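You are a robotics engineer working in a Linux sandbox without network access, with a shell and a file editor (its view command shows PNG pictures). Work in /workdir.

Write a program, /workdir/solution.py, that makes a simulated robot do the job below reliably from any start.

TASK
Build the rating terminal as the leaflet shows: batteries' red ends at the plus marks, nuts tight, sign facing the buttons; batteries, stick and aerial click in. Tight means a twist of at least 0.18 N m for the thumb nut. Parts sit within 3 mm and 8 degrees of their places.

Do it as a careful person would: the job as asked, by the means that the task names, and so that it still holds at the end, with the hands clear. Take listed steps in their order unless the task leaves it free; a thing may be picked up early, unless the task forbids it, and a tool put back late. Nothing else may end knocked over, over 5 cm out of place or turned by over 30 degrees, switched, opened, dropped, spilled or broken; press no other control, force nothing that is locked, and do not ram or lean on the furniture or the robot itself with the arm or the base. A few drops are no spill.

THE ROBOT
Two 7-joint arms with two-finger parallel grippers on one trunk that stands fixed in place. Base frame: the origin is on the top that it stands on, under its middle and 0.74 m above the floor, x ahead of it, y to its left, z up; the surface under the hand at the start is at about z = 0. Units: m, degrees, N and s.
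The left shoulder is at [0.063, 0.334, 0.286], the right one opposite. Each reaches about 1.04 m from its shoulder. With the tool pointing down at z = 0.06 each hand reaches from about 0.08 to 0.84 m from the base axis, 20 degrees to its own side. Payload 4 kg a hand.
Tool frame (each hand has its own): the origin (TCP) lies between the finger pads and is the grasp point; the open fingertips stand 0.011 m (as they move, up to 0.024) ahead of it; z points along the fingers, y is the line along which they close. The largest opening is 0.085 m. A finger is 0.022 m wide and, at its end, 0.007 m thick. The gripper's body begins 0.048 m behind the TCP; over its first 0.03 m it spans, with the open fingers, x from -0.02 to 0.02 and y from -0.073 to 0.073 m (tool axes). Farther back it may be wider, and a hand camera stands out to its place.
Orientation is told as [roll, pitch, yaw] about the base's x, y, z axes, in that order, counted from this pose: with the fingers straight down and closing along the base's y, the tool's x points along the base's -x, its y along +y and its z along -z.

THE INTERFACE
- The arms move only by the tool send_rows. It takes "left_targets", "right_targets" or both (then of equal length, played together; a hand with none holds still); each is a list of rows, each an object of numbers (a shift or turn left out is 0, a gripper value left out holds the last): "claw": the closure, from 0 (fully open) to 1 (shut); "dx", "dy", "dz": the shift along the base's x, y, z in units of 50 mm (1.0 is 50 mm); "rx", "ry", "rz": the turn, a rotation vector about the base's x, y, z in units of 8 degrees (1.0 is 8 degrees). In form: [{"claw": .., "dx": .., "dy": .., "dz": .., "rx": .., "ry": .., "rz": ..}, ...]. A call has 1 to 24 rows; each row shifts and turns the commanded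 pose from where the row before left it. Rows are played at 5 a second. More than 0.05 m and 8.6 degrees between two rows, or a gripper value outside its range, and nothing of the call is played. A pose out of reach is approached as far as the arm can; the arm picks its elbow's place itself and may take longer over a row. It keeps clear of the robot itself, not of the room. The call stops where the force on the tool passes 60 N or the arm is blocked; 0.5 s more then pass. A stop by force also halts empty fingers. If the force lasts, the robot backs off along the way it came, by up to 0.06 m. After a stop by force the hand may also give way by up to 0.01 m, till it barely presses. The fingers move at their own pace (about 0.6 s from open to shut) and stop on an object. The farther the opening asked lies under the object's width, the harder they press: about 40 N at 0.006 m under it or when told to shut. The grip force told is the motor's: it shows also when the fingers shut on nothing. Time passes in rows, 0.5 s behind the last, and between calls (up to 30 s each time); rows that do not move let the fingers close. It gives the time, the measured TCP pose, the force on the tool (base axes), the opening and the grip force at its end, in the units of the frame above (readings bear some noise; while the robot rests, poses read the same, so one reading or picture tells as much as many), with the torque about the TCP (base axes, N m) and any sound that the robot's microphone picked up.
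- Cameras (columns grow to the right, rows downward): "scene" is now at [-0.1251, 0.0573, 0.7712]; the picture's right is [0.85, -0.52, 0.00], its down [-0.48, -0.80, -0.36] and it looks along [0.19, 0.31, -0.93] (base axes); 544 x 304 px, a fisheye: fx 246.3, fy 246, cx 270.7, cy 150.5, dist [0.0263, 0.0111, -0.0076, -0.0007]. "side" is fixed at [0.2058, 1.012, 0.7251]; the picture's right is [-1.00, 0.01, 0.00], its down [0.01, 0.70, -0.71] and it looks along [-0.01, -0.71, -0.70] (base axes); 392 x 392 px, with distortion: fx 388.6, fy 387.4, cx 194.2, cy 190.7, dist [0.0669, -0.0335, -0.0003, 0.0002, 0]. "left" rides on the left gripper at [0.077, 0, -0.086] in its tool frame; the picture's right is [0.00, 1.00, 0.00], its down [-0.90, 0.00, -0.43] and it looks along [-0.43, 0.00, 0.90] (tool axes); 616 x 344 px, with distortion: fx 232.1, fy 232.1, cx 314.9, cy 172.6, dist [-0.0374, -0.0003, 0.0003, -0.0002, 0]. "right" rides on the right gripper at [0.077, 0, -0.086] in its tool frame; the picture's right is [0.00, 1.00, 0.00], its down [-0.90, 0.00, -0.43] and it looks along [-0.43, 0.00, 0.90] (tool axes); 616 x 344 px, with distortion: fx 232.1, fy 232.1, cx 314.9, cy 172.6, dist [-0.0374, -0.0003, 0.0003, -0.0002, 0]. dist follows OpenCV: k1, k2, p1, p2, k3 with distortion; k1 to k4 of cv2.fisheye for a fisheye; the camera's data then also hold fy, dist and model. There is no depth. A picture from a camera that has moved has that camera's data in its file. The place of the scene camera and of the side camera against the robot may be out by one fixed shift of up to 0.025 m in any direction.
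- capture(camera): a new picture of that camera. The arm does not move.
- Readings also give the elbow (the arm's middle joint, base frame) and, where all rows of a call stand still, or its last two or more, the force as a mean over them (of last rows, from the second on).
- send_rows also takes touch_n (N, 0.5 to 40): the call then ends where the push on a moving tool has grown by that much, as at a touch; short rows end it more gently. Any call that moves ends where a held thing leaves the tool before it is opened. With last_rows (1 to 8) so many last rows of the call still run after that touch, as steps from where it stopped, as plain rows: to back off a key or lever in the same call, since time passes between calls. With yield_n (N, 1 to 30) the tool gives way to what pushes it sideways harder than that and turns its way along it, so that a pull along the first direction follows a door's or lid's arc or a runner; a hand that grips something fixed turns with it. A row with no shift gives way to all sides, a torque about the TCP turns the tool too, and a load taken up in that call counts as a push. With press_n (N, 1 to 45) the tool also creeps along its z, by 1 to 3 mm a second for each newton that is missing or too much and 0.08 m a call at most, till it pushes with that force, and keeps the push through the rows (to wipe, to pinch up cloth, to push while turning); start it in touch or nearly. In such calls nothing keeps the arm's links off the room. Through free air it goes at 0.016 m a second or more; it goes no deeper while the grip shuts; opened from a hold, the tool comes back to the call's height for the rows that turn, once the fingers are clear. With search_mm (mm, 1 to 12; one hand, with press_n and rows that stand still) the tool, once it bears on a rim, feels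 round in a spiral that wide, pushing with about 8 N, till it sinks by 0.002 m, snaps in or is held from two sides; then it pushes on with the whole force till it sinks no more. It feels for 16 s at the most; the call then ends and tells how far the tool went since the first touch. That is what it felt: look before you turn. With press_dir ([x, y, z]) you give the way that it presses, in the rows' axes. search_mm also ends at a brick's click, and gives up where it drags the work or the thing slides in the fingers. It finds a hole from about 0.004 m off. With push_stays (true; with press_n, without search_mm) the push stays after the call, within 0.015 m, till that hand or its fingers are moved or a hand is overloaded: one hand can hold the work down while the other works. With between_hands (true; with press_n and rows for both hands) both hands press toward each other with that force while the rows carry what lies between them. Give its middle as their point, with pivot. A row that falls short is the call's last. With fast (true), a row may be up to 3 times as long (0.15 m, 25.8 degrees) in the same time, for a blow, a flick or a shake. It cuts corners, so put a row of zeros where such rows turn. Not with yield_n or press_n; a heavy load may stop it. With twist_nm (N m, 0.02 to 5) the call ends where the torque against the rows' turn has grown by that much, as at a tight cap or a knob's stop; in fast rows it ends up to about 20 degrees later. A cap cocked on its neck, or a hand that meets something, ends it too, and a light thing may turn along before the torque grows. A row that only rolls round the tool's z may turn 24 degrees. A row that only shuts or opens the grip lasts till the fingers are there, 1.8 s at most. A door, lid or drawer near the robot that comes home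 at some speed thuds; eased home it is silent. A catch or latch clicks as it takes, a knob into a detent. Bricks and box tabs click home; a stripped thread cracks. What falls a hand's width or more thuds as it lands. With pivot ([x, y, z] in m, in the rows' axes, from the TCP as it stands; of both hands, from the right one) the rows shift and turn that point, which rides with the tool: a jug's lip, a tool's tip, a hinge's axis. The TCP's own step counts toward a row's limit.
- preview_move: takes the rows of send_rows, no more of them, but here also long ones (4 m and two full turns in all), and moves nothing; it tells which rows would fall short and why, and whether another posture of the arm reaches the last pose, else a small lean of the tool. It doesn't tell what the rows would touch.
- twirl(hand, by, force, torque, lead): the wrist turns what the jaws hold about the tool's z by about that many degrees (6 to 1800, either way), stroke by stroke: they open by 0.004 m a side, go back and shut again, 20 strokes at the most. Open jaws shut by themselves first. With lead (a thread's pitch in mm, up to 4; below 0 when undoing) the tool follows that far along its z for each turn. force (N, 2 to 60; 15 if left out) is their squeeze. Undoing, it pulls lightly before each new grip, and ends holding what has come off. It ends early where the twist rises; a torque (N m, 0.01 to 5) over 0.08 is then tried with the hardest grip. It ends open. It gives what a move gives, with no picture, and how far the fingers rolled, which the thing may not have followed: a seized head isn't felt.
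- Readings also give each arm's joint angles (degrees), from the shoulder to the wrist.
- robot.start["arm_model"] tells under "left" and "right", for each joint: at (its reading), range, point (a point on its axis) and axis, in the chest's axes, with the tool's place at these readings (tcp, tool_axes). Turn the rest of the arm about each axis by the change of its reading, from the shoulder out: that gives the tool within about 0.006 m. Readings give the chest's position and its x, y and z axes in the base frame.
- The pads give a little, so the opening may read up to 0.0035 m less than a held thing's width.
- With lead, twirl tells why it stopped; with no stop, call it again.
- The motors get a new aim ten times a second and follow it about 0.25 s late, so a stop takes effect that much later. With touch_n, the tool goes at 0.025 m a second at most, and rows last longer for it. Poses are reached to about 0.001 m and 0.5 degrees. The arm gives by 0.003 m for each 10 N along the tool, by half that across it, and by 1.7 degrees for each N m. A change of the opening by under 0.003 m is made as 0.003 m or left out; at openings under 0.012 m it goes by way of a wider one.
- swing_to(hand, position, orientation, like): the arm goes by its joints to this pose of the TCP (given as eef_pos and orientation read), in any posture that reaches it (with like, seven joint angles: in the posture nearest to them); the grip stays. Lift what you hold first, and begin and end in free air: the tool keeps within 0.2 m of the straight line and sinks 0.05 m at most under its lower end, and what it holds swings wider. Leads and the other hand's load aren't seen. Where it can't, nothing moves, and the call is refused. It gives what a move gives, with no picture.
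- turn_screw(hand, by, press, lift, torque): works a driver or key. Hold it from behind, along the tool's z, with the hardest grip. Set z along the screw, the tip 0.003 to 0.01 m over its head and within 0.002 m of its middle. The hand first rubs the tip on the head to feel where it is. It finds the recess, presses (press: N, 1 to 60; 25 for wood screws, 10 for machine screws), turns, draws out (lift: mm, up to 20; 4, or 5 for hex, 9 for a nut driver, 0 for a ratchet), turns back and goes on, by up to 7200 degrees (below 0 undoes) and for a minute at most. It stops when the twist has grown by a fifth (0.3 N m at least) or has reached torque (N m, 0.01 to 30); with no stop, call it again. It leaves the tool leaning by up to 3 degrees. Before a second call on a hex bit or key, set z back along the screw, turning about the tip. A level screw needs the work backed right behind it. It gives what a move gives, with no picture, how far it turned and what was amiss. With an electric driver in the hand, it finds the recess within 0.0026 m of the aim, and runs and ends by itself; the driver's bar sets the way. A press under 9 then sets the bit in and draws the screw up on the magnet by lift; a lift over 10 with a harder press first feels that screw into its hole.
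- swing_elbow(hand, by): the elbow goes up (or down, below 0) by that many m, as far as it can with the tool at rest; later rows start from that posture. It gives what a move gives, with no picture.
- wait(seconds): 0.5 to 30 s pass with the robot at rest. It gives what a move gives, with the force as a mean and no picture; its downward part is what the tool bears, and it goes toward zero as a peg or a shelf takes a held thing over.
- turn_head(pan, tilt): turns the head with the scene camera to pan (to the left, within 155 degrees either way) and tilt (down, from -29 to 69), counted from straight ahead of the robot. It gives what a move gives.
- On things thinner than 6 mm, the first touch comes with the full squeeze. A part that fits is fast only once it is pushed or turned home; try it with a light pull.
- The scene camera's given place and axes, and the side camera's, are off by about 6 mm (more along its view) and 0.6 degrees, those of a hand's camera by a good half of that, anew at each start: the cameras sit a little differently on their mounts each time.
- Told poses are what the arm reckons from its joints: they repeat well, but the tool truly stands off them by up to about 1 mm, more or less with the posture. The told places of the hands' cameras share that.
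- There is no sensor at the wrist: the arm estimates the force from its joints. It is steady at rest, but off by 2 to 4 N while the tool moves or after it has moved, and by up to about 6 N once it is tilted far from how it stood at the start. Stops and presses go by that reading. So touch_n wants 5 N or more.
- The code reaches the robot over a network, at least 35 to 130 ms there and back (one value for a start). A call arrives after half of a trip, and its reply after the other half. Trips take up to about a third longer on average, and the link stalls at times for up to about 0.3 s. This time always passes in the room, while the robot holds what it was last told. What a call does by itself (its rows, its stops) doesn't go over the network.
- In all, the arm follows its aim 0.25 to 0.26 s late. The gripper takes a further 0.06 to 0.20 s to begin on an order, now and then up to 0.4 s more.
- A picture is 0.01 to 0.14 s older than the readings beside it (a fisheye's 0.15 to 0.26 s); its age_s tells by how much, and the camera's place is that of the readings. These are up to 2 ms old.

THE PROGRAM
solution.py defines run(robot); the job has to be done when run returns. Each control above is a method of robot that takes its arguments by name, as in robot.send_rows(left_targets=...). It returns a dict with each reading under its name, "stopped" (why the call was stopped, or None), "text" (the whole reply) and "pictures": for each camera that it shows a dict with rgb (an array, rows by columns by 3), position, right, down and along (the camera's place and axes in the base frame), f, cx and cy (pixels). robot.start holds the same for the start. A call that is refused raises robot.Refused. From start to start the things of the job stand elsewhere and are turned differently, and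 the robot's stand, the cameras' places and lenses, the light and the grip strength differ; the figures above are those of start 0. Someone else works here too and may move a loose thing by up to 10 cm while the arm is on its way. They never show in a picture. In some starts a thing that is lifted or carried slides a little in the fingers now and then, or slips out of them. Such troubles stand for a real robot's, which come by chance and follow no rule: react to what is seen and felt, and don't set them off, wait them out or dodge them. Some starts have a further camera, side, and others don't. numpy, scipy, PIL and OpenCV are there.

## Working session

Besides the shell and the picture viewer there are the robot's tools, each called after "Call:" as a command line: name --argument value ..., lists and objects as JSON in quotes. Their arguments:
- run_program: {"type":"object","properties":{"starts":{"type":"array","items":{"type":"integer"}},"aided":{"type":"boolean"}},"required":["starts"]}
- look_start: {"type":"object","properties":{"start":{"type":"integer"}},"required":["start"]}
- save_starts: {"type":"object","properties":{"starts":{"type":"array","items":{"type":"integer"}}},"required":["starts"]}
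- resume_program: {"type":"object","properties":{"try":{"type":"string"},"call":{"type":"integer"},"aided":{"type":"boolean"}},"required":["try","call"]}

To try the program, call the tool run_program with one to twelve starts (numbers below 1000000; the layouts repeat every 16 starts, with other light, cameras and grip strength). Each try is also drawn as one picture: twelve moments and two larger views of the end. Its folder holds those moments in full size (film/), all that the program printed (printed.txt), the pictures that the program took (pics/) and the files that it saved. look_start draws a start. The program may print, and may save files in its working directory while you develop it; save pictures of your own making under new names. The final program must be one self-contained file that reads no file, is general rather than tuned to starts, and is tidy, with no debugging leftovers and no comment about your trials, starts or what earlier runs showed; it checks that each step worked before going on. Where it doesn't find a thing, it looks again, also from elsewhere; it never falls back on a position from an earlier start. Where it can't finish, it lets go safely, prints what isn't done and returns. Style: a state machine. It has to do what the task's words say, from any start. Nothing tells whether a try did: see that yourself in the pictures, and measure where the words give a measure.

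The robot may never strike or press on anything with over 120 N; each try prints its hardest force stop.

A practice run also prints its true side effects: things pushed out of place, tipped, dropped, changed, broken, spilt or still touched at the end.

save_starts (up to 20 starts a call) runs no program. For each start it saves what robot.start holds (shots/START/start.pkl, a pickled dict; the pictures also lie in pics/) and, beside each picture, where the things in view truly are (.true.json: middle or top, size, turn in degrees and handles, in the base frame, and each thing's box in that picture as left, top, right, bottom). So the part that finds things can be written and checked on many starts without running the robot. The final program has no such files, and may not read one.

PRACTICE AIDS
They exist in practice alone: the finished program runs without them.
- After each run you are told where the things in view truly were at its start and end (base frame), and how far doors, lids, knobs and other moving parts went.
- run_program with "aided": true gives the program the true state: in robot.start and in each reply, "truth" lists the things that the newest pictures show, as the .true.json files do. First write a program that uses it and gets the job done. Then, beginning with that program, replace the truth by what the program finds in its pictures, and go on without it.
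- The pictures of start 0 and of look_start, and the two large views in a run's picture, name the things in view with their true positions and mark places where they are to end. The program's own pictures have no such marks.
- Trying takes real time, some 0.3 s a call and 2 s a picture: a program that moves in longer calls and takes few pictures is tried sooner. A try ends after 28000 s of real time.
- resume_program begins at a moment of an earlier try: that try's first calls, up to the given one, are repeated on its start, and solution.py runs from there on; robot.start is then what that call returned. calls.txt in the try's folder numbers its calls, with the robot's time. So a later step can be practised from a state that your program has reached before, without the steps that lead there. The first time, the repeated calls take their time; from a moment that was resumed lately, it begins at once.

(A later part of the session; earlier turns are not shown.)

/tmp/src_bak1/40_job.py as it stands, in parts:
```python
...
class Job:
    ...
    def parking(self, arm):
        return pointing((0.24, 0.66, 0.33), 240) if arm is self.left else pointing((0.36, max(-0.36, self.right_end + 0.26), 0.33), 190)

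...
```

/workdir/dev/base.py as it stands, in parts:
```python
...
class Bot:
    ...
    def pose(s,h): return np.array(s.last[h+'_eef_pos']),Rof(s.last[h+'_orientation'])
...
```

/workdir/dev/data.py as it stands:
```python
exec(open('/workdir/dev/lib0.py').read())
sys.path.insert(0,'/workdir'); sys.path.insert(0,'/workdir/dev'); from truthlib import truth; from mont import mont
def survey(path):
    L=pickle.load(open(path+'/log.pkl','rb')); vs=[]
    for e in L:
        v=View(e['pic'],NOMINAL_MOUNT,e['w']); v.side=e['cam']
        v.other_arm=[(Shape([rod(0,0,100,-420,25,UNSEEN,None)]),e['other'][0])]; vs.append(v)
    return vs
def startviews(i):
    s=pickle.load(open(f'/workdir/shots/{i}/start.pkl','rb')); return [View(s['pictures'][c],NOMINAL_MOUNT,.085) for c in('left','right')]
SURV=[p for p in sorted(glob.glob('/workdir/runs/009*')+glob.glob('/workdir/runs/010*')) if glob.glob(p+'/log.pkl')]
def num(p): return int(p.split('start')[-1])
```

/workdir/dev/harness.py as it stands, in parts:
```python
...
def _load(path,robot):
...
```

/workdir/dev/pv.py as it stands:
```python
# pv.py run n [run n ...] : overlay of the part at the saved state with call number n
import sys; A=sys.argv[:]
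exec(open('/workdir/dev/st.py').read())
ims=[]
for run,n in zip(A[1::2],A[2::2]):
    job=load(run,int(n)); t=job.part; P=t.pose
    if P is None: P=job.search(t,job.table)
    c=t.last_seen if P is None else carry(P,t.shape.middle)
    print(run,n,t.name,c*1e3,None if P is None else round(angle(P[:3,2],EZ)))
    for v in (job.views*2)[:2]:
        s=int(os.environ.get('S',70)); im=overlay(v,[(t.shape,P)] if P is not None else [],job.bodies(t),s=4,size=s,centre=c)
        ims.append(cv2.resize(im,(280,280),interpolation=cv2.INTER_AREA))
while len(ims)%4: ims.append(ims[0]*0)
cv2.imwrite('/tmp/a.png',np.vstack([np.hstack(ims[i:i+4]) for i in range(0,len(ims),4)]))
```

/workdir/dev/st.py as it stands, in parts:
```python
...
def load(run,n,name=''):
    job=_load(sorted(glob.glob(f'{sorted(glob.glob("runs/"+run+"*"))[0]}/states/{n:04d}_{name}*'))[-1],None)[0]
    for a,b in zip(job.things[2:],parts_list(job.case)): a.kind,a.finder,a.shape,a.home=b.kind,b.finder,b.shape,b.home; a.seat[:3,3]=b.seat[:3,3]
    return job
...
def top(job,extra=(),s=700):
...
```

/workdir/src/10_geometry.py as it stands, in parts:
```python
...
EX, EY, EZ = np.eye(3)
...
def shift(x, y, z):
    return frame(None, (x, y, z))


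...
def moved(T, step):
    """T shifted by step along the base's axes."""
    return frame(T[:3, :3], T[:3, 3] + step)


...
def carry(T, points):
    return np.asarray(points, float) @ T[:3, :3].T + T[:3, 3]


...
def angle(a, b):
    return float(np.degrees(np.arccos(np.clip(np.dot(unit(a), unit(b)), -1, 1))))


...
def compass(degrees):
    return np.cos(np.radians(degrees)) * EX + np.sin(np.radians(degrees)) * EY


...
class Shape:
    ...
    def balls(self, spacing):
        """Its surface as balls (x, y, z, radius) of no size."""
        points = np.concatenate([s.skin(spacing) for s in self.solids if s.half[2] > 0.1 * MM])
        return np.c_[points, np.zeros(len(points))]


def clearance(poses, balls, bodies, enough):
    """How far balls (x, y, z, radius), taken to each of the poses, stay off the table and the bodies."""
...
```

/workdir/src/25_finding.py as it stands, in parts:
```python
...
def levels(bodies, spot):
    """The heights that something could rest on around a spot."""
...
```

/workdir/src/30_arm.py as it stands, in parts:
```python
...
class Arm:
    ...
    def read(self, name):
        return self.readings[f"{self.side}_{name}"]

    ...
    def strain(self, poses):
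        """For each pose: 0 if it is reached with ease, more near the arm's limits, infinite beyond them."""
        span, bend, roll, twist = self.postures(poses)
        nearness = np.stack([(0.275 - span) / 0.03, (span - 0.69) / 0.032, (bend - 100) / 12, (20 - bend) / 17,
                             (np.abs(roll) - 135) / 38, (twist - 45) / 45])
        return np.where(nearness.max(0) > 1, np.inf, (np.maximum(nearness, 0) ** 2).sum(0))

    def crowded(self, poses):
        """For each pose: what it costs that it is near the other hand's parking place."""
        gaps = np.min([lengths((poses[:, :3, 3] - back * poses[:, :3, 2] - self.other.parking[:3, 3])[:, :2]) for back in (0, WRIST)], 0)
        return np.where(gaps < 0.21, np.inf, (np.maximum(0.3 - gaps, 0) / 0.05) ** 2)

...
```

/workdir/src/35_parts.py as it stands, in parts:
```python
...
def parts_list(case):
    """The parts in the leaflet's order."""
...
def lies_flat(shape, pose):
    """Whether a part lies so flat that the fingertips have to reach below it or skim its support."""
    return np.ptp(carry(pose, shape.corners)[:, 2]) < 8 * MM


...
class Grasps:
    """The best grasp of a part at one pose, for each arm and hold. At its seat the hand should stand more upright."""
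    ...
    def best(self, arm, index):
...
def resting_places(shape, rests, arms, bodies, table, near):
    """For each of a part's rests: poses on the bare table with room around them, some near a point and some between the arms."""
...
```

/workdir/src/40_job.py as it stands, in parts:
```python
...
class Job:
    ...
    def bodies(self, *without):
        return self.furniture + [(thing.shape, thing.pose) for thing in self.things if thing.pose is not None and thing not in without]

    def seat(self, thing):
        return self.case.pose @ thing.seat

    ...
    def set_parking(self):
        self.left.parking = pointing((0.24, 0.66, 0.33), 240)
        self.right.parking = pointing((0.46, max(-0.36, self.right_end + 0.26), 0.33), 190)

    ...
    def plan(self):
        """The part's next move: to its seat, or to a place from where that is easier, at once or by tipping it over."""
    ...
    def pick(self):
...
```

```bash
cd /workdir; cat src/35_parts.py
```

```text
# --------------------------------------------------------------------------- the parts and how to hold them

HOVER = 0.055
ROUND = [turn(EZ, degrees) for degrees in range(0, 360, 15)]
PITCHES = (0, -15, 15, -30, 30, -45, 45)

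Hold = collections.namedtuple("Hold", "tool width cost frail", defaults=[False])  # a frail hold is no good for pushing
Grasp = collections.namedtuple("Grasp", "tool spin opening cost")
Move = collections.namedtuple("Move", "arm hold pick place goal cost")


@dataclasses.dataclass
class Kind:
    """What is known of a sort of part."""

    finder: object
    holds: list
    spins: list  # the turns that leave it as it was
    rests: list  # the attitudes in which it may be put down on the way
    depth: float  # how far it goes down from the rim of its seat
    entered: float = 3.5 * MM  # it has found its way in when it stands less than this above its seat
    clicks: bool = False
    screws: bool = False
    in_hand: bool = False  # its only hold is the one that it was measured to be in


def holds(point, width, depths, azimuths=(0,), side=0, pitches=PITCHES, cost=0.0):
    """Tool poses in a part's frame that grip it at point, coming from above or turned by `side` about the closing axis.

    The fingers' foremost corner passes the point by one of the depths, and sideways by 3 at least; sizes are in mm.
    """
    found = []
    for azimuth, pitch, (rank, depth) in itertools.product(azimuths, pitches, enumerate(depths)):
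        lean = np.sign(pitch)
        corner = pointing(np.multiply(point, MM), azimuth, side) @ shift(-lean * max(3, 11 - 0.3 * abs(pitch)) * MM, 0, depth * MM)
        tool = corner @ turn(EY, pitch) @ shift(lean * 11 * MM, 0, -fingertip(width * MM))
        found.append(Hold(tool, width * MM, cost + 0.8 * rank + (pitch / 45) ** 2))
    return found


def crosswise(heights, width, depths, azimuths=(0,), pitches=(0, -45, 45)):
    """The holds that suit a part while it lies: square to its length at one of the heights, or aslant to stand it up."""
    return [hold._replace(frail=True) for (rank, z), side in itertools.product(enumerate(heights), SIDES)
            for hold in holds((0, 0, z), width, depths, azimuths, 90 * side, pitches, 2 + rank)]


def endwise(shape, depths, cost, spins=ROUND[:1], pitches=(0,)):
    """The holds that close on the two ends of a part, with the fingers in the middle or to one side."""
    return [hold._replace(tool=frame(None, shape.middle) @ spin @ turn(EX, 90) @ hold.tool)
            for spin, aside in itertools.product(spins, (0, -1, 1))
            for hold in holds((7 * aside, 0, 0), (shape.hi - shape.lo)[2] / MM, depths, (0, 180), 0, pitches, cost + abs(aside))]


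def all_ways(attitude):
    return [spin @ attitude for spin in ROUND[::2]]


def button_kind(paint):
    finder = Small(button_shape(paint), [(EX, 0, 1, 7), (EX, 0, 0.97), (EX, 14, 0.92), (EX, 27, 0.95), (EX, 101, 0.92), (EX, 180, 0.92)])
    grips = holds((0, 0, 19), 28, (7, 3)) + holds((0, 0, 8.5), 34.4, (6,), side=180, cost=1)
    return Kind(finder, grips, ROUND, ROUND[:1] + all_ways(turn(EX, 101)), 7 * MM)


LAID, ON_EDGE = (all_ways(turn(axis, 90)) + all_ways(turn(axis, -90)) for axis in (EX, EY))
STICK_HOME, AERIAL_HOME, SIGN_HOME = shift(-0.09, 0.075, 0.004), shift(0.09, 0.075, 0.012), shift(0, 0.085, 0.012)
TRAY_FINDER = Flat(TRAY, "grey", [0], slack((6, 6, 0.3), (0.1, 0.1, 3)),
                   contents=[(STICK, STICK_HOME), (AERIAL, AERIAL_HOME), (SIGN, SIGN_HOME)])
CASE_FINDER = Flat(CASE, "grey", [0], slack((6, 6, 0.3), (0.1, 0.1, 3)))
BOARD_KIND = Kind(Flat(BOARD, "green", [0.014, 0], slack((6, 6, 2), (2, 1, 3)), BUTTON_PITCH * MM),
                  [hold for azimuth in range(0, 180, 30) for hold in holds((0, 0, 8), 17.8, [3.5], [azimuth], cost=abs(azimuth - 90) / 45)],
                  ROUND[::12], ROUND[:12:2], 9.6 * MM)
PLATE_KIND = Kind(Flat(PLATE, "white", [0.014, PLATE_SEAT * MM, 0], slack((6, 6, 2), (3, 3, 3))),
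                  holds((0, BLOCK_Y, 13), 18, [6.5], (0, 180)), ROUND[:1], ROUND[::2], 18 * MM)
BATTERY_KIND = Kind(Small(BATTERY, [(EX, 90, 1), (EX, 73, 0.95), (EX, 107, 0.95), (EX, 0, 0.94), (EX, 180, 0.94)]),
                    holds((0, 0, 0), 14, (5.5, 3.5), side=90) + holds((0, 0, 0), 14, (5.5, 3.5), side=-90)
                    + endwise(BATTERY, (5.5, 0, -3.5), 4),
                    ROUND, LAID[:12], 7 * MM, 4.8 * MM, clicks=True)
NUT_KIND = Kind(Small(NUT, [(EX, 0, 1), (EX, 20, 0.94), (EX, 90, 0.95), (EX, 180, 0.92)]),
                holds((0, 0, 0), 25.6, (5, 2)) + crosswise([2.4], 25.6, [7]) + endwise(NUT, [5], 2)
                + holds((0, 0, 2.4), 25.6, [2.5], side=180, cost=1),
                ROUND, ROUND[:1] + LAID[:12], 10 * MM, 8.1 * MM, screws=True)
STICK_KIND = Kind(Marked(STICK, [(EX, 0, 1, 8), (EX, 0, 0.95), (EX, 90, 0.94), (EY, 90, 0.94), (EX, 180, 0.9)], stick_plug),
                  holds((0, 0, 32), 8.6, (12, 7), (0, 180)) + holds((0, 0, 32), 17.4, (12, 3), (90, 270), cost=0.5)
                  + crosswise([29, 14, 38], 8.6, [6], (0, 180)) + crosswise([29, 14, 38], 17.4, [3], (90, 270))
                  + endwise(STICK, [3], 4, ROUND[::6]), ROUND[:1], ROUND[::2] + LAID + ON_EDGE, 7.2 * MM, 5.9 * MM, clicks=True)
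AERIAL_KIND = Kind(Small(AERIAL, [(EX, 0, 1), (EX, 91, 0.95), (EX, 75, 0.9), (EX, 105, 0.9)]),
                   holds((0, 0, 21), 12.6, (9, 4.5)) + crosswise([22, 6, 38], 12.6, [5]) + endwise(AERIAL, [4], 5),
                   ROUND, ROUND[:1] + LAID[:12], 7 * MM, 4.5 * MM, clicks=True)
SIGN_KIND = Kind(Marked(SIGN, [(EX, 0, 1, 15), (EX, 0, 0.92), (EY, 90, 0.92), (EX, 90, 0.94), (EX, 70, 0.9), (EX, 20, 0.9)], sign_print),
                 holds((0, 0, 63), 4, [12], (0, 180)) + crosswise([38, 58, 18], 70, (8, 1.6), (90, 270))
                 + endwise(SIGN, (8, 1.6), 3, ROUND[::12], (0, 45))
                 + crosswise([38], 70, [1.6], (90, 270), (-25, 25)) + endwise(SIGN, [1.6], 3, ROUND[::12], (-25, 25))
                 + [hold for side, z in itertools.product(SIDES, (55, 20))
                    for hold in holds((side * 20, 0, z), 4, [12], (0, 180), -90 * side, (-45, 0, 45), 2)],
                 ROUND[:1], LAID + ON_EDGE, 14 * MM, 8 * MM)


class Thing:
    """Something on the table. A part also has its seat in the case's frame, and a guide to find the seat by."""

    def __init__(self, name, finder, kind=None, guide=None, seat=None, home=None):
        self.name, self.finder, self.shape = name, finder, finder.shape
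        self.kind, self.guide, self.seat, self.home = kind, guide, seat, home
        self.pose = self.last_seen = None
        self.fitted, self.inspected, self.tries, self.searches = False, False, 0, 0

    @property
    def centre(self):
        return carry(self.pose, self.shape.middle)

    @property
    def whim(self):
        """How much chance may add to the cost of its grasps, so that one that has failed is not taken again and again."""
        return min(0.7 * self.tries, 7)

    def lose(self):
        """Marks it as something that has to be looked for, around where it was."""
        self.last_seen, self.pose, self.fitted = self.centre, None, False


def part(name, kind, guide, x, y, z, attitude=np.eye(4), home=None):
    return Thing(name, kind.finder, kind, guide, shift(x * MM, y * MM, z * MM) @ attitude, home)


def parts_list(case):
    """The parts in the leaflet's order."""
    board = part("switch board", BOARD_KIND, case, 0, BUTTON_Y, RAILS)
    plate = part("face plate", PLATE_KIND, case, 0, 0, PLATE_SEAT)
    top = PLATE_SEAT + PLATE_TOP
    return ([part("battery", BATTERY_KIND, case, x, BAY_Y, 19, turn(EY, 90)) for x in BAYS] + [board]
            + [part(f"{colour} button", button_kind(PAINTS[colour]), board, (k - 2) * BUTTON_PITCH, BUTTON_Y, RAILS + 5)
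               for k, colour in enumerate(BUTTON_COLOURS)] + [plate]
            + [part("thumb nut", NUT_KIND, plate, side * STUD_X, STUD_Y, top + 7) for side in SIDES]
            + [part("memory stick", STICK_KIND, plate, -SOCKET_X, BLOCK_Y, top + 5.2, home=STICK_HOME),
               part("aerial", AERIAL_KIND, plate, SOCKET_X, BLOCK_Y, top + 4, home=AERIAL_HOME),
               part("sign", SIGN_KIND, plate, 0, BLOCK_Y, top + 2, home=SIGN_HOME)])


def lies_flat(shape, pose):
    """Whether a part lies so flat that the fingertips have to reach below it or skim its support."""
    return np.ptp(carry(pose, shape.corners)[:, 2]) < 8 * MM


def unhandiness(arms, points):
    """For each point: how far it lies outside the rings in which an upright hand is well at ease."""
    radii = np.array([lengths((points - arm.shoulder)[..., :2]) for arm in arms])
    return np.maximum(np.abs(radii - 0.48) - 0.17, 0).min(0)


def backed(tool, height):
    """The tool's pose drawn up by height, along the faces of its pads."""
    return moved(tool, height * unit(EZ - tool[2, 1] * tool[:3, 1]))


class Grasps:
    """The best grasp of a part at one pose, for each arm and hold. At its seat the hand should stand more upright."""

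    def __init__(self, kind, pose, arms, bodies, whim, at_seat=False):
        self.kind, self.pose, self.bodies = kind, pose, bodies
        self.tools = pose @ np.array(kind.spins)[None] @ np.array([hold.tool for hold in kind.holds])[:, None]
        tools = self.tools.reshape(-1, 4, 4)
        lifted = tools + (shift(0, 0, HOVER) - np.eye(4))
        tilt, lean = np.degrees(np.arccos(np.clip(-tools[:, 2, 2], -1, 1))), np.degrees(np.arcsin(np.abs(tools[:, 2, 1]).clip(0, 1)))
        steepest = 7 if at_seat and kind.screws else 56
        awkward = np.where((tilt < steepest) & (lean < 16), (2.5 if at_seat else 1) * (tilt / 30) ** 2 + (lean / 8) ** 2, np.inf)
        awkward += np.repeat([15 * (hold.frail and at_seat and kind.clicks) for hold in kind.holds], len(kind.spins))
        self.least, self.settled = {}, {}
        for arm in arms:
            turned, balks = (arm.postures(tools)[2] / 180) ** 2, arm.balks(tools)
            costs = awkward + 2 * arm.strain(tools) + arm.strain(lifted) + arm.crowded(tools) + 0.5 * turned
            costs += whim * np.random.random(len(tools)) + np.where(at_seat | kind.in_hand | (balks < 3), 3 * balks, np.inf)
            self.least[arm] = costs.reshape(self.tools.shape[:2])

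    def crowding(self, tool, width, opening):
        """What it costs that the hand comes near other things on its way down."""
        wide, shut = hand_balls(round(opening, 4)), hand_balls(round(width + 0.6 * MM, 4))
        itself = [(self.kind.finder.shape, self.pose)]
        if not self.kind.in_hand and clearance([backed(tool, h) for h in (0, 0.01, 0.025)], wide, itself, MM) < 0:
            return np.inf
        nearest = min(clearance([tool], balls, self.bodies, MM) for balls in (wide, shut))
        if nearest < -3 * MM:
            return np.inf
        room = clearance([backed(tool, h) for h in (0.004, 0.014, 0.03, HOVER)], wide, self.bodies, 5 * MM)
        return np.inf if room < -3 * MM else (4 + 3 * (0.5 - nearest / MM)) * (nearest < 0.5 * MM) + ((5 - room / MM) / 2.5) ** 2

    def best(self, arm, index):
        if (arm, index) not in self.settled:
            width, costs = self.kind.holds[index].width, self.least[arm][index]
            best = Grasp(None, None, None, np.inf)
            for k, (margin, extra) in itertools.product(np.argsort(costs), ((12 * MM, 0), (6 * MM, 0.7))):
                if costs[k] + extra < best.cost:
                    tool, opening = self.tools[index, k], min(width + margin, FULL_OPENING)
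                    cost = costs[k] + extra + self.crowding(tool, width, opening)
                    if cost < best.cost:
                        best = Grasp(tool, self.kind.spins[k], opening, cost)
            self.settled[arm, index] = best
        return self.settled[arm, index]


def best_move(source, target, limit=np.inf):
    """The cheapest way to take a part in one grip from the source (None: it is in the hand) to the target, or None."""
    ends = [target] + [source] * (source is not None)
    options = [(hold.cost + sum(end.least[arm][index].min() for end in ends), arm, index, hold)
               for arm in target.least for index, hold in enumerate(target.kind.holds)]
    move = None
    for bound, arm, index, hold in sorted(options, key=lambda option: option[0]):
        if bound >= limit:
            break
        grasps = [end.best(arm, index) for end in ends]
        cost = hold.cost + sum(grasp.cost for grasp in grasps)
        if cost < limit:
            move, limit = Move(arm, hold, grasps[-1], grasps[0], target.pose, cost), cost
    return move


def drags(start, bodies, suits):
    """Poses that suit the case and that it can be dragged to without nearing the bodies, the nearest first."""
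    def gaps(pose):
        return np.array([shape.gap(carry(inverse(T) @ pose, FOOTPRINT)).min() for shape, T in bodies])

    allowed, steps = np.minimum(0.015, gaps(start) - MM), np.arange(-12, 13) * 0.011
    for x, y, yaw in sorted(itertools.product(steps, steps, (0, -13, 13, -26, 26, -45, 45, -70, 70)),
                            key=lambda drag: (np.hypot(*drag[:2]) / 0.05) ** 3 + abs(drag[2] / 30) ** 3):
        goal = moved(start @ turn(EZ, yaw), (x, y, 0))
        if suits(goal) and all((gaps(pose) > allowed).all() for pose in between(start, goal, 0.01, 4)[::-1]):
            yield goal


def ways_out(shape, pose, arms, bodies, whim):
    """Ways to draw a part into the open, the best first: an arm, the pose of its shut fingers on the part's top, and a step."""
    def merit(step):
        room = sum(clearance([shift(*step * share)], halo, bodies, 5 * MM) for share in (0.5, 1))
        return room - 0.1 * unhandiness(arms, top + step) + whim * np.random.random() * MM

    skin = shape.balls(6 * MM)
    skin[:, :3] = carry(pose, skin[:, :3])
    bottom, top = skin[:, 2].min(), np.r_[carry(pose, shape.middle)[:2], skin[:, 2].max()]
    halo = skin * (1, 1, 0, 0) + (0, 0, bottom + 0.025, 0.02)
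    for step in sorted((far * compass(degrees) for far in (0.04, 0.07) for degrees in range(0, 360, 15)), key=merit, reverse=True):
        course = np.array([shift(*step * share) for share in np.linspace(0, 1, 8)])
        if clearance(course[1:], skin[skin[:, 2] > bottom + 3 * MM], bodies, 0) > -2 * MM:
            for pitches, lead, arm in itertools.product(([0], (-25, 25)), (0, 3, 6), arms):
                tools = np.array([hold.tool for hold in holds(top / MM + lead * unit(step), 0, [0], range(0, 360, 15), 0, pitches)])
                costs = 3 * arm.strain(tools) + arm.strain(course[-1] @ shift(0, 0, HOVER) @ tools) + arm.crowded(tools)
                for k in np.argsort(costs)[:np.sum(costs < 3)]:
                    if clearance(course @ tools[k], hand_balls(0), bodies, MM) > 0:
                        yield arm, tools[k], step


def resting_places(shape, rests, arms, bodies, table, near):
    """For each of a part's rests: poses on the bare table with room around them, some near a point and some between the arms."""
    plan = GRID[::3, ::3]
    eye = np.array([0.3, 0.1, 30.0])
    bare = (cast(bodies, eye, unit(plan.reshape(-1, 3) - eye))[2] < 0).reshape(plan.shape[:2]) & table[::3, ::3]
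    room = cv2.distanceTransform(np.pad(bare & (plan[..., 0] > 0.05), 1).astype(np.uint8), cv2.DIST_L2, 5)[1:-1, 1:-1] * 3 * CELL
    for attitude in rests:
        outline = carry(attitude, shape.corners - shape.middle)
        footprint = np.zeros((31, 31), np.uint8)
        cv2.fillConvexPoly(footprint, cv2.convexHull(np.round(outline[:, 1::-1] / (3 * CELL) + 15).astype(np.int32)), 1)
        margin = cv2.erode(room, footprint)
        fitness = np.where(margin > 0.02, 3 * np.minimum(margin, 0.07) - 4 * unhandiness(arms, plan), -np.inf)
        for wish in (near, (0.33, 0.0), (0.3, 0.3)):
            merit = fitness - lengths(plan[..., :2] - wish[:2])
            if merit.max() > -np.inf:
                spot = plan[np.unravel_index(merit.argmax(), merit.shape)]
                yield moved(attitude, spot - carry(attitude, shape.middle) - outline[:, 2].min() * EZ)
```

```bash
cd /workdir; cat dev/st.py; grep -n -A4 "^TRUNK\|^WALL\|^LEAFLET\|^TURNING_HAND\|def hand_balls" src/15_models.py src/10_geometry.py | cut -c1-200; ls runs/042_start68/states | awk -F_ '$1>=445 && $1<=490' | tr '\n' ' '
```

```text
# load a saved state offline:  job=load('runs/012_start0', 74)
import glob,sys,os
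_cwd=os.getcwd(); os.makedirs('/tmp/st',exist_ok=True); os.chdir('/tmp/st'); __name__='dev'
for f in sorted(glob.glob('/workdir/src/*.py'))+['/workdir/dev/harness.py']: exec(compile(open(f).read(),f,'exec'))
os.chdir('/workdir'); sys.path.insert(0,'dev'); from mont import mont
import json
fit=_fit
def load(run,n,name=''):
    job=_load(sorted(glob.glob(f'{sorted(glob.glob("runs/"+run+"*"))[0]}/states/{n:04d}_{name}*'))[-1],None)[0]
    for a,b in zip(job.things[2:],parts_list(job.case)): a.kind,a.finder,a.shape,a.home=b.kind,b.finder,b.shape,b.home; a.seat[:3,3]=b.seat[:3,3]
    return job
def picfile(run,n):
    d=sorted(glob.glob("runs/"+run+"*"))[0]; caps=[int(l.split()[0]) for l in open(d+'/calls.txt') if 'capture' in l]
    fs=sorted((f for f in glob.glob(d+'/pics/*.png') if not os.path.basename(f).startswith('000_')),key=lambda f:int(os.path.basename(f).split('_')[0]))
    return fs[caps.index(n)-len(caps)]
def pic(run,n,job,w=None):
    f=picfile(run,n); p=json.load(open(f[:-3]+'json')); p['rgb']=cv2.imread(f)[:,:,::-1].copy()
    a=job.left if 'left' in f else job.right; v=View(p,a.mount,a.width if w is None else w,a.offset); return v
def overlay(v,items,others=(),s=3,size=None,centre=None):
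    im=cv2.resize(np.clip(v.rgb,0,255).astype(np.uint8)[:,:,::-1],None,fx=s,fy=s,interpolation=cv2.INTER_CUBIC).copy()
    for (sh,T),col in zip(items,[(255,0,255),(0,255,0),(255,255,0),(0,255,255)]*9):
        e=Edges(v,sh,T,[b for b in list(others)+list(items) if b[1] is not T]+v.hiding)
        for p in v.project(carry(T,e.points)): cv2.circle(im,tuple(np.round((p*s+(s-1)/2)*8).astype(int)),7,col,-1,cv2.LINE_AA,3)
    if size:
        c=v.project(carry(items[0][1],items[0][0].middle) if centre is None else centre)*s; im=cv2.getRectSubPix(im,(size*s,size*s),(float(round(c[0])),float(round(c[1]))))
    return im
def mload(i,pat='*choose*',k=0): return _load(sorted(glob.glob(f'/tmp/mock{i}/states/{pat}'))[k],None)[0]
def top(job,extra=(),s=700):
    im=np.full((int(.8*s),int(1.3*s),3),255,np.uint8); P=lambda p:np.round(np.c_[(0.85-p[:,1])*s,(0.7-p[:,0])*s]).astype(np.int32)
    for (sh,T),col in [(b,(0,0,0)) for b in job.bodies()+job.rest]+[(b,(0,0,255)) for b in extra]:
        if sh is WALL: continue
        for so in (sh.solids if sh is TRUNK else [None]):
            cv2.polylines(im,[cv2.convexHull(P(carry(T,so.corners() if so else sh.corners)))],True,col,1,cv2.LINE_AA)
        if sh is CASE:
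            for p in P(carry(T,[(-.113,.036,0),(.113,.036,0)])): cv2.circle(im,tuple(map(int,p)),4,col,-1)
    return im
def calviews(run,side):
    d=sorted(glob.glob("runs/"+run+"*"))[0]; S=sorted(glob.glob(d+'/states/*')); a=int(os.path.basename([s for s in S if 'calibrate' in s][-1])[:4]); b=int(os.path.basename([s for s in S if 'find_parts' in s][-1])[:4])
    job=load(run,a,'calibrate'); caps=[int(l.split()[0]) for l in open(d+'/calls.txt') if 'capture' in l and a<int(l.split()[0])<=b and side in picfile(run,int(l.split()[0]))]
    return job,[pic(run,n,job,w) for n,w in zip(caps,(.085,.03,.06,.015))]
def state(run,name,k=0): return load(run,int(os.path.basename(sorted(glob.glob(f'{sorted(glob.glob("runs/"+run+"*"))[0]}/states/*{name}*'))[k])[:4]),name)
exec(open('/workdir/dev/data.py').read().split('def truth')[0].split('\n',99)[0]) if 0 else None
def true_things(i):
    out=[]
    for f in sorted(glob.glob(f'/workdir/shots/{i%16}/pics/*true.json')):
        j=json.load(open(f))
        for t in (j if isinstance(j,list) else j['things']):
            if not any(u['name']==t['name'] and u['centre']==t['centre'] for u in out): out.append(t)
    return out
def true_tray(i):
    t=[t for t in true_things(i) if 'sign' in t['name']][0]; return level(*t['centre'][:2],0,t['yaw'])@shift(0,-.085,0)
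src/15_models.py:76:LEAFLET = Shape([box(0, 75 + 6.5 * k, 434, 194 - 13 * k, 22.5 * k, 22.5 * k + 22.5, UNSEEN, None) for k in range(12)])
src/15_models.py:77:WALL = Shape([box(0, -500, 3000, 1000, -500, 1500, UNSEEN, None)])
src/15_models.py-78-PLATE_REST = Shape([box(0, 100, 136, 276, -100, 100, UNSEEN, None)])  # in the frame of the board that lies on it
src/15_models.py-79-FOOTPRINT = np.concatenate([points for points, _ in box(0, 0, 270, 140, 0, 7, UNSEEN, "top").outline(10 * MM)])
src/15_models.py:80:TRUNK = Shape([rod(0, 0, 51, 0, 50, UNSEEN, None), rod(0, 0, 44, 50, 88, UNSEEN, None), box(-21, 0, 158, 56, 86, 109, UNSEEN, None),
src/15_models.py-81-               box(-25, 0, 85, 34, 109, 400, UNSEEN, None), box(-90, 0, 140, 150, 400, 850, UNSEEN, None)]
src/15_models.py-82-              + [rod(60, side * 330, 48, 0, 340, UNSEEN, None) for side in SIDES])
src/15_models.py-83-
src/15_models.py-84-NOMINAL_MOUNT = frame(Rotation.from_euler("ZXZ", (-90, 25.5, 180), degrees=True).as_matrix(), (0.077, 0, -0.0857))
--
src/15_models.py:86:TURNING_HAND = np.array([(*(out * compass(degrees) + z * EZ), 0.023) for out, z in ((0.08, 0.165), (0.068, 0.228))
src/15_models.py-87-                         for degrees in range(0, 360, 15)])  # the balls that the camera sweeps through above a nut
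src/15_models.py-88-
src/15_models.py-89-
src/15_models.py-90-def fingertip(width):
--
src/15_models.py:114:def hand_balls(width):
src/15_models.py-115-    """The gripper, its camera and the wrist as balls (x, y, z, radius) in the tool's frame."""
src/15_models.py-116-    y, tip = width / 2 / MM, fingertip(width) / MM
src/15_models.py-117-    half = [(x, y + dy, tip, 0) for x in (-11, -5.5, 0, 5.5, 11) for dy in (0, 3.7, 7.4)]
src/15_models.py-118-    half += [(x, y + 3.7, tip - z, 3.7) for x in (-7.5, -2.5, 2.5, 7.5) for z in range(4, 39, 5)]
0446_insert.pkl 0447_release.pkl 0450_choose.pkl 0459_pick.pkl 0480_choose.pkl 0487_pick.pkl 0489_recover.pkl 0490_choose.pkl 
```

View /workdir/runs/042_start68/film.png

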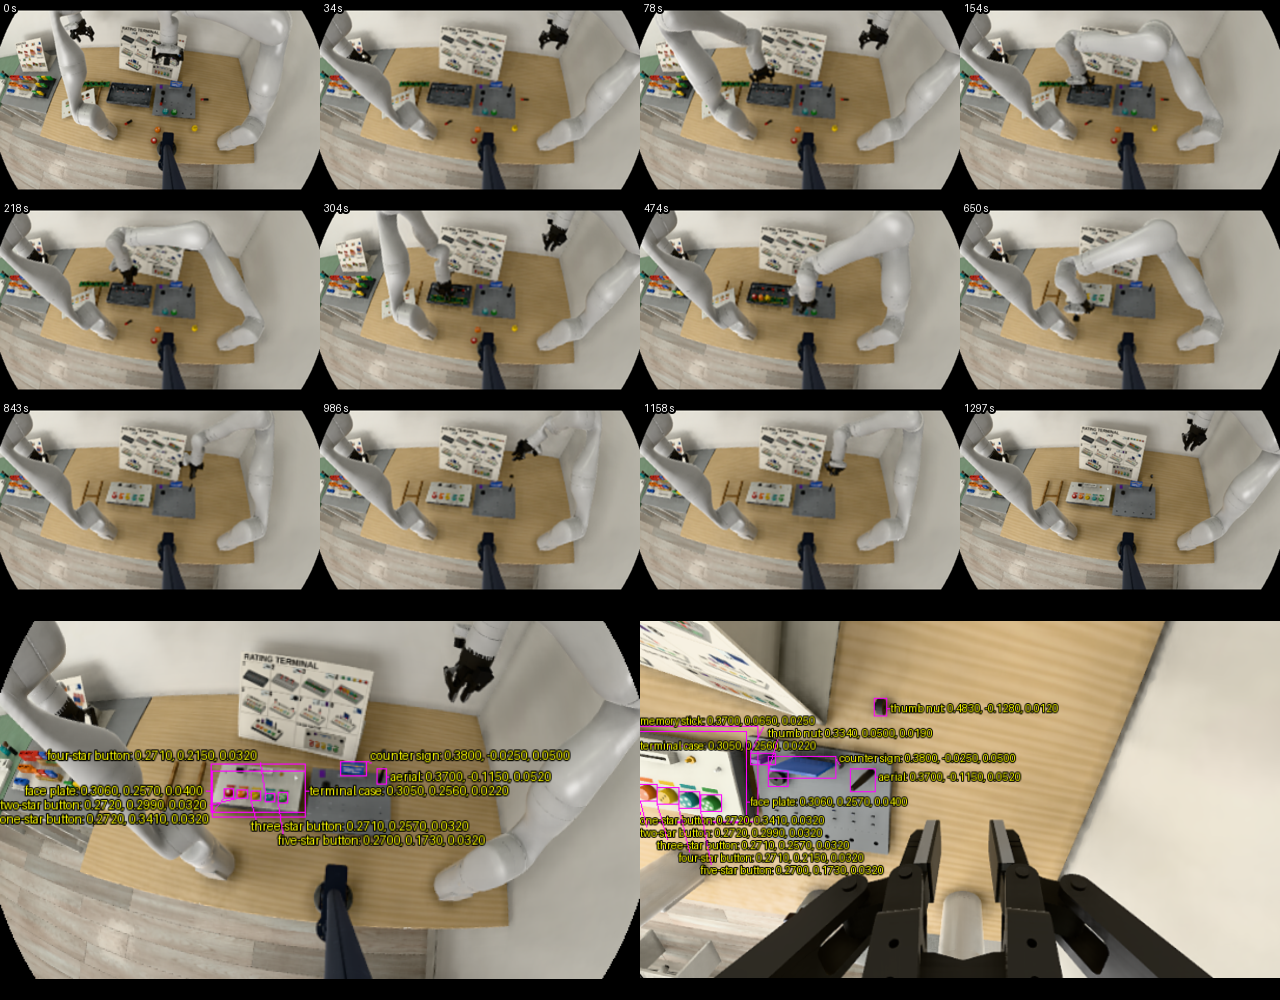

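```bash
cd /workdir; cat > /tmp/a.py <<'E'
exec(open('/workdir/dev/st.py').read())
job=load('042_start68',459,'pick'); t=job.part
print('right_end',job.right_end,job.right.parking[:3,3],job.left.parking[:3,3],'seat',job.seat(t)[:3,3],'nut',t.pose[:3,3],[len(a.barred) for a in job.arms])
b=job.bodies(t)
src=Grasps(t.kind,t.pose,job.arms,b,0); tg=Grasps(t.kind,job.seat(t),job.arms,b,0,True)
for a in job.arms:
    print(a.side,'src',np.round([src.best(a,i).cost for i in range(14)],1)); print('   tg',np.round([tg.best(a,i).cost for i in range(14)],1))
    T=src.tools[0]; print('   strain',a.strain(T).min(),'crowd',a.crowded(T).min())
for p in job.resting_places(t.kind.rests[:1]):
    g=Grasps(t.kind,p,job.arms,b,0); print(p[:3,3],[min(g.best(a,i).cost for i in range(14)) for a in job.arms],[g.best(a,0).cost for a in job.arms])
cv2.imwrite('v/t.png',top(job,[(t.shape,p) for p in job.resting_places(t.kind.rests[:1])]))
E
python /tmp/a.py; for r in 042_start6[4-9] 042_start7[01]; do :; done; cat > /tmp/b.py <<'E'
exec(open('/workdir/dev/st.py').read())
for d in sorted(glob.glob('runs/04[12]_*')+glob.glob('runs/03[78]_*')):
    f=sorted(glob.glob(d+'/states/*choose*'))
    if f:
        job=_load(f[0],None)[0]; print(d[5:],round(job.right_end,3),end=' | ')
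E
python /tmp/b.py
```

```text
right_end -0.5319999999999998 [ 0.46 -0.27  0.33] [0.24 0.66 0.33] seat [0.34 0.37 0.04] nut [ 0.33 -0.11  0.02] [0, 0]
left src [inf inf 3.6 3.6 3.5 3.5 4.2 4.2 4.4 4.4 5.4 5.4 5.7 5.7]
   tg [ 0.  0. inf inf inf inf inf inf inf inf inf inf inf inf]
   strain 0.0 crowd inf
right src [0.  0.  0.3 0.3 0.5 0.5 1.  1.  1.8 1.8 2.2 2.2 3.8 3.8]
   tg [inf inf inf inf inf inf inf inf inf inf inf inf inf inf]
   strain 0.0 crowd 0.0
[ 0.34 -0.22  0.01] [inf, np.float64(0.2501336831586714)] [inf, np.float64(0.33172404381762843)]
[ 0.48 -0.13  0.01] [inf, np.float64(0.0017619824455046963)] [inf, np.float64(0.0017619824455046978)]
[0.16 0.23 0.01] [np.float64(1.0000000282069388), np.float64(0.00043453212221305533)] [inf, np.float64(0.00043453212221305533)]
037_start48 -0.54 | 037_start49 -0.528 | 037_start50 -0.644 | 037_start51 -0.436 | 037_start52 -0.54 | 037_start53 -0.592 | 037_start54 -0.8 | 037_start55 -0.536 | 038_start56 -0.64 | 038_start57 -0.576 | 038_start58 -0.604 | 038_start59 -0.536 | 038_start60 -0.448 | 038_start61 -0.532 | 038_start62 -0.652 | 038_start63 -0.536 | 041_start19 -0.44 | 041_start20 -0.544 | 041_start21 -0.592 | 041_start58 -0.604 | 042_start64 -0.536 | 042_start65 -0.548 | 042_start66 -0.632 | 042_start67 -0.436 | 042_start68 -0.532 | 042_start69 -0.604 | 042_start70 -0.744 | 042_start71 -0.56 | 
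```

```bash
cd /workdir; cat dev/mm.sh; cat dev/mock.py; cat dev/ed.py
```

```text
#!/bin/bash
# mm.sh N... : mock runs, two at a time
export OMP_NUM_THREADS=1 OPENBLAS_NUM_THREADS=1
cd /workdir; printf "%s\n" "$@" | xargs -P2 -I{} bash -c 'rm -rf /tmp/mock{}; mkdir -p /tmp/mock{}; sed "s#/tmp/mock#/tmp/mock{}#g" dev/mock.py > /tmp/mock{}/m.py; timeout 500 python /tmp/mock{}/m.py {} "$EV" > /tmp/mock{}/out.txt 2>&1'
for i in "$@"; do echo "== $i: $(tail -n 4 /tmp/mock$i/out.txt)"; grep -E "SETB|drag |STAGE|noway" /tmp/mock$i/log.txt | cut -c1-150 | awk "!s[substr(\$0,1,24)]++" | head -4; done
# crude kinematic stand-in for the robot, to catch program errors offline
import sys,os,runpy
exec(open('/workdir/dev/p1.py').read().split("if __name__")[0])
class Refused(Exception): pass
class Mock:
    Refused=Refused
    def __init__(s,i):
        s.case,s.parts,s.tray=scene(i); s0=pickle.load(open(f'/workdir/shots/{i}/start.pkl','rb')); s.pic=s0['pictures']['left']; s.t=0
        s.T={h:pointing(s0[h+'_eef_pos'],0) for h in('left','right')}; s.w={h:.085 for h in s.T}; s.hold={}; s.q={h:np.array(s0[h+'_joint angles'],float) for h in s.T}; s.L={h:Linkage(s0['arm_model'][h],s0['chest position']) for h in s.T}; s.tq=0; s.turns=0; s.start=dict(s.reply(),**{k:s0[k] for k in('arm_model','chest position')}); s.n=0; s.events={}
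        s.rays=None
    def reply(s,stopped=None,text='every row is in reach'):
        r=dict(time=s.t,stopped=stopped,text=text+'\n'+(stopped or ''),pictures={})
        for h,T in s.T.items():
            r.update({h+'_eef_pos':list(T[:3,3]),h+'_orientation':list(Rotation.from_matrix(T[:3,:3]@TOOL_DOWN).as_euler('xyz',degrees=True)),h+'_grip_width':s.w[h],h+'_grasp_force':0,h+'_wrist_force':[0,0,0],h+'_torque':[0,0,s.tq*(s.w[h]<.03)],h+'_elbow':list(s.L[h].chain(s.q[h][None])[0][0,3].round(3)),h+'_joint angles':list(s.q[h].round(1))})
        return r
    def preview_move(s,**k): return dict(text='every row is in reach',stopped=None)
    def track(s,h):
        for _ in range(2): s.q[h]=s.L[h].toward(s.q[h][None],s.T[h])[0]
    def swing_to(s,hand,position,orientation,like):
        s.T[hand]=frame(Rotation.from_euler('xyz',orientation,degrees=True).as_matrix()@TOOL_DOWN,position); s.q[hand]=np.array(like,float)
        for _ in range(30):
            d=s.L[hand].toward(s.q[hand][None],s.T[hand])[0]-s.q[hand]; s.q[hand]+=d*min(1,15/(np.abs(d).max()+1e-9))
        s.q[hand]=wrap(s.q[hand]); s.t+=1
        if hand in s.hold: p,H=s.hold[hand]; p.pose=s.T[hand]@H
        return s.reply()
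    def wait(s,**k): return s.reply()
    def floor(s,p):
        for q in parts_list(s.case):
            g=s.case.pose@q.seat
            if q.name==p.name and length((g-p.pose)[:2,3])<.004: return g[2,3]-p.pose[2,3]
        return levels([(TRAY,s.tray)],p.pose[:3,3])[0]-carry(p.pose,p.shape.corners)[:,2].min()
    def send_rows(s,**k):
        h='left' if 'left_targets' in k else 'right'; text=''; stopped=None
        for r in k[h+'_targets']:
            s.t+=.2; T=s.T[h]; g=lambda *a:np.array([r.get(x,0) for x in a],float)
            assert length(g('dx','dy','dz'))<=(3 if k.get('fast') else 1) and length(g('rx','ry','rz'))<=(3.2 if k.get('fast') else 1.075) or (length(g('rx','ry','rz'))<=3 and abs(unit(g('rx','ry','rz'))@T[:3,2])>.999),r
            s.T[h]=frame(Rotation.from_rotvec(g('rx','ry','rz')*8,degrees=True).as_matrix()@T[:3,:3],T[:3,3]+g('dx','dy','dz')*.05-(.003*EZ if 'press_n' in k else 0))
            s.track(h)
            if getattr(s,'drag',None) is not None:
                new=s.T[h]@s.drag
                for p in s.parts:
                    if abs(carry(inverse(s.case.pose),p.centre)[:2]/(.135,.07)).max()<1: p.pose=new@inverse(s.case.pose)@p.pose
                s.case.pose=new
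            if h in s.hold:
                p,H=s.hold[h]; p.pose=s.T[h]@H; d=s.floor(p)
                if d>1e-4 and ('touch_n' in k or 'press_n' in k):
                    s.T[h]=moved(s.T[h],d*EZ); p.pose=s.T[h]@H; text='heard: snap'
                    if 'touch_n' in k: stopped='changed by as much as was asked'; break
            if 'claw' in r:
                w=(1-r['claw'])*.085
                if w>s.w[h]: s.hold.pop(h,None); s.drag=None
                elif w<.001 and length(carry(inverse(s.case.pose)@s.T[h],(0,0,.018))-(0,.046,.042))<.012 and s.w[h]>.025 and length(s.parts[9].pose[:2,3]-s.case.pose[:2,3])<.005: w=.018; s.drag=inverse(s.T[h])@s.case.pose
                else:
                    for p in s.parts:
                        q=carry(inverse(s.T[h])@p.pose,p.shape.balls(.002)[:,:3]); q=q[(abs(q[:,0])<.011)&(q[:,2]<fingertip(w+.02))&(q[:,2]>-.015)&(abs(q[:,1])<s.w[h]/2+.001)]
                        if len(q) and np.ptp(q[:,1])>w:
                            w=np.ptp(q[:,1]); H=inverse(s.T[h])@p.pose; H[1,3]-=(q[:,1].max()+q[:,1].min())/2; s.hold[h]=(p,H); p.pose=s.T[h]@H
                s.w[h]=w
        s.n+=1
        if s.n in s.events: stopped=s.events[s.n](s,h) or stopped
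        return s.reply(stopped,text)
    def twirl(s,**k): s.hold.clear(); s.turns+=k['by']/360; st=s.turns>6; s.turns*=not st; s.tq=.4*st; return dict(s.reply('twist' if st else None),**{'fingers rolled':k['by']})
    def capture(s,camera):
        C=s.T[camera]@NOMINAL_MOUNT; p=dict(s.pic,position=C[:3,3],right=C[:3,0],down=C[:3,1],along=C[:3,2]); v=View(p,NOMINAL_MOUNT,s.w[camera])
        if s.rays is None: s.rays=v.rays(np.stack(np.meshgrid(np.arange(616.),np.arange(344.)),-1).reshape(-1,2))@C[:3,:3]
        b=[(TRUNK,np.eye(4)),(TRAY,s.tray),(CASE,s.case.pose),(Shape([box(0,-100,3000,200,0,1500,WHITE)]),shift(0,-.55,0)),(Shape([box(0,100,3000,200,0,1,GREY)]),shift(0,.95,0)),
           (Shape([box(0,95,430,190,0,20,WHITE)]),level(.5,.2,0,-88)),(finger_shape(s.w[camera],True),s.T[camera])]+[(q.shape,q.pose) for q in s.parts]
        b+=[(Shape([patch(x+20,16,2.6,9,FLOOR,(235,60,50)) for x in BAYS]),s.case.pose)]
        b+=[(Shape([box(x,-2.05,7,0.1,60,68,PAINTS['yellow']) for x in range(-24,25,12)]),s.parts[-1].pose)]
        p['rgb']=cv2.GaussianBlur(cast(b,C[:3,3],s.rays@C[:3,:3].T)[1].reshape(344,616,3),(0,0),.8).astype(np.uint8)
        r=s.reply(); r['pictures']={camera:p}; return r
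if __name__=='__main__':
    os.makedirs('/tmp/mock',exist_ok=True); os.chdir('/tmp/mock'); m=Mock(int(sys.argv[1]))
    if sys.argv[2:]: exec(sys.argv[2])
    runpy.run_path('/workdir/solution.py')['run'](m)
import glob
def sub(p,a,b):
    p=glob.glob('/workdir/src/'+p+'*')[0] if '/' not in p else p
    s=open(p).read(); assert s.count(a)>=1,(p,a); open(p,'w').write(s.replace(a,b))
def cut(p,a,b,new=''):
    f=glob.glob('/workdir/src/'+p+'*')[0]; s=open(f).read(); i=s.index(a); j=s.index(b,i); open(f,'w').write(s[:i]+new+s[j:])
```

```bash
cd /workdir; wc -l dev/hd.py dev/gd.py dev/pv.py; cat dev/hd.py | cut -c1-220
```

```text
  35 dev/hd.py
  28 dev/gd.py
  14 dev/pv.py
  77 total
# replay of see_held over recorded runs: hd.py tag k nproc
import sys; A=sys.argv[:]
exec(open('/workdir/dev/st.py').read())
refit=_refit
def seqs(pats):
    for d in sorted(d for p in pats for d in glob.glob(f'runs/{p}_start*')):
        run=os.path.basename(d); S=sorted(os.path.basename(s)[:-4] for s in glob.glob(d+'/states/*.pkl'))
        caps=[int(l.split()[0]) for l in open(d+'/calls.txt') if 'capture' in l]
        if not S or int(S[0][:4])>5: continue
        for i,s in enumerate(S):
            if s.endswith('pick') and i+2<len(S) and S[i+1].endswith('align') and S[i+2].endswith('insert'):
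                a,b,c=(int(x[:4]) for x in S[i:i+3]); yield run,a,b,c,[n for n in caps if a<n<=c]
def exact(run,n,name):
    return _load(f'runs/{run}/states/{n:04d}_{name}.pkl',None)[0]
def fresh(job):
    for a,b in zip(job.things[2:],parts_list(job.case)): a.kind,a.finder,a.shape,a.home=b.kind,b.finder,b.shape,b.home
    return job
def pic2(run,n,job):
    d='runs/'+run; caps=[int(l.split()[0]) for l in open(d+'/calls.txt') if 'capture' in l]
    fs=sorted((f for f in glob.glob(d+'/pics/*.png') if not os.path.basename(f).startswith('000_')),key=lambda f:int(os.path.basename(f).split('_')[0]))
    f=fs[caps.index(n)-len(caps)]; p=json.load(open(f[:-3]+'json')); p['rgb']=cv2.imread(f)[:,:,::-1].copy()
    v=View(p,job.arm.mount,job.arm.width,job.arm.offset); return v
if len(A)>3:
    out=[]
    for k,(run,a,b,c,ns) in enumerate(seqs(os.environ.get('R','032 034 037').split())):
        if k%int(A[3])!=int(A[2]): continue
        j0=fresh(exact(run,a,'pick')); job=fresh(exact(run,b,'align')); j2=fresh(exact(run,c,'insert'))
        if os.environ.get('P') and os.environ['P'] not in job.part.name: continue
        job.held=inverse(j0.move.hold.tool); H=[job.held]
        for i,n in enumerate(ns):
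            v=pic2(run,n,job)
            if n>b+1: job.set_case(j2.case.pose)
            job.see_held(v,slack((2.5, 0.4, 0.5), (1, 1, 2)) if i==0 else ASKEW,*[True]*(n>b+1)); H.append(job.held)
        out.append((run,a,b,c,ns,job.part.name,H,j2.held))
    pickle.dump(out,open(f'/tmp/hd_{A[1]}_{A[2]}.pk','wb'))
```

```bash
cd /workdir; cat > dev/pl.py <<'E'
# planner-only test: pl.py k nproc reps  (parts as they lay and moved by up to 10 cm; right wall jittered)
import sys; A=sys.argv[:]
exec(open('/workdir/dev/st.py').read())
import zlib
def chain(job,limit=7):
    t=job.part; job.held=None; job.misfits=0; out=[]
    for k in range(limit):
        try: m=job.plan()
        except NoGrasp: return out+['NOGRASP']
        if np.allclose(m.goal,job.seat(t)): return out+[f'{m.arm.side[0]}{m.cost:.0f}']
        out.append(f'{m.arm.side[0]}{m.cost:.0f}>{m.goal[:2,3].round(2)}t{angle(m.goal[:3,2],EZ):.0f}')
        t.pose=moved(m.goal,(0,0,0)); t.tries+=1
        if lies_flat(t.shape,t.pose): t.pose=moved(t.pose,-carry(t.pose,t.shape.corners)[:,2].min()*EZ)
    return out+['LOOP']
fs=[]
for d in sorted(d for p in os.environ.get('R','038 042').split() for d in glob.glob(f'runs/{p}_start*')):
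    seen=set()
    for f in sorted(glob.glob(d+'/states/*pick.pkl')): fs.append(f)
n=bad=0; seen=set()
for d in sorted({os.path.dirname(f) for f in fs})[int(A[1])::int(A[2])]:
  for f in sorted(glob.glob(d+'/*pick.pkl')):
    job=_load(f,None)[0]; t=job.part; key=(d,job.parts.index(t))
    if key in seen or os.environ.get('P','') not in t.name: continue
    seen.add(key)
    for a,b in zip(job.things[2:],parts_list(job.case)): a.kind,a.finder,a.shape,a.home=b.kind,b.finder,b.shape,b.home
    p0,e0=t.pose,job.right_end; rng=np.random.default_rng(zlib.crc32(str(key).encode()))
    for rep in range(int(A[3])):
        job.right_end=e0+rng.uniform(0,.03); job.set_parking(); t.pose=p0; t.tries=0; job.left.barred=[]; job.right.barred=[]
        if rep and t.home is None and isinstance(t.finder,Small):
            for _ in range(50):
                p=moved(p0,rng.uniform(.03,.1)*compass(rng.uniform(0,360))); c=carry(p,t.shape.middle); z=levels(job.bodies(t),c)
                p=moved(p,(z[0]-carry(p,t.shape.corners)[:,2].min())*EZ); b=t.shape.balls(.006); b[:,:3]=carry(p,b[:,:3])
                if len(z)==1 and z[0]<.02 and .03<c[0]<.6 and c[1]>job.right_end+.08 and clearance([shift(0,0,.02)],b+(0,0,0,.008),job.bodies(t)+job.rest,.01)>0: t.pose=p; break
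        c=t.centre; tip=angle(t.pose[:3,2],EZ); t0=time.process_time(); r=chain(job); n+=1
        if len(r)>2 or r[-1] in('LOOP','NOGRASP'): bad+=1; print(d[5:-7],f[-13:-9],t.name,rep,c[:2].round(3),round(tip),*r,flush=True)
print('n',n,'bad',bad)
E
export OMP_NUM_THREADS=1 OPENBLAS_NUM_THREADS=1; time (P=nut python dev/pl.py 0 2 4 > /tmp/o0 2>&1 & P=nut python dev/pl.py 1 2 4 > /tmp/o1 2>&1; wait); cut -c1-220 /tmp/o0 /tmp/o1
```

```text
042_start68 0459 thumb nut 0 [ 0.33 -0.11] 0 r10>[0.16 0.23]t90 r2>[ 0.48 -0.13]t90 r3>[ 0.48 -0.13]t90 r3>[0.16 0.23]t90 r3>[0.16 0.23]t90 r4>[ 0.48 -0.13]t90 r3>[0.16 0.23]t90 LOOP
042_start68 0459 thumb nut 2 [ 0.31 -0.17] 0 r10>[0.16 0.23]t90 r2>[ 0.48 -0.13]t90 r2>[0.16 0.23]t90 r4>[ 0.48 -0.13]t90 r4>[ 0.48 -0.13]t90 r3>[ 0.48 -0.13]t90 r3>[ 0.48 -0.13]t90 LOOP
Traceback (most recent call last):
  File "/workdir/dev/pl.py", line 22, in <module>
    job=_load(f,None)[0]; t=job.part; key=(d,job.parts.index(t))
        ~~~~~^^^^^^^^
  File "/workdir/dev/harness.py", line 60, in _load
    job,name,n=U(open(path,'rb')).load()
               ~~~~~~~~~~~~~~~~~~~~~~~^^
  File "/workdir/dev/harness.py", line 59, in find_class
    def find_class(s,m,n): n={'Printed':'Marked'}.get(n,n); return _G[n] if n in _G and m=='sol' else super().find_class(m,n)
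                                                                                                      ~~~~~~~~~~~~~~~~~~^^^^^
AttributeError: Can't get attribute 'Refused' on <module 'dev' from '/workdir/dev/pl.py'>
n 32 bad 0
real	0m7.162s
user	0m10.402s
sys	0m0.220s
```

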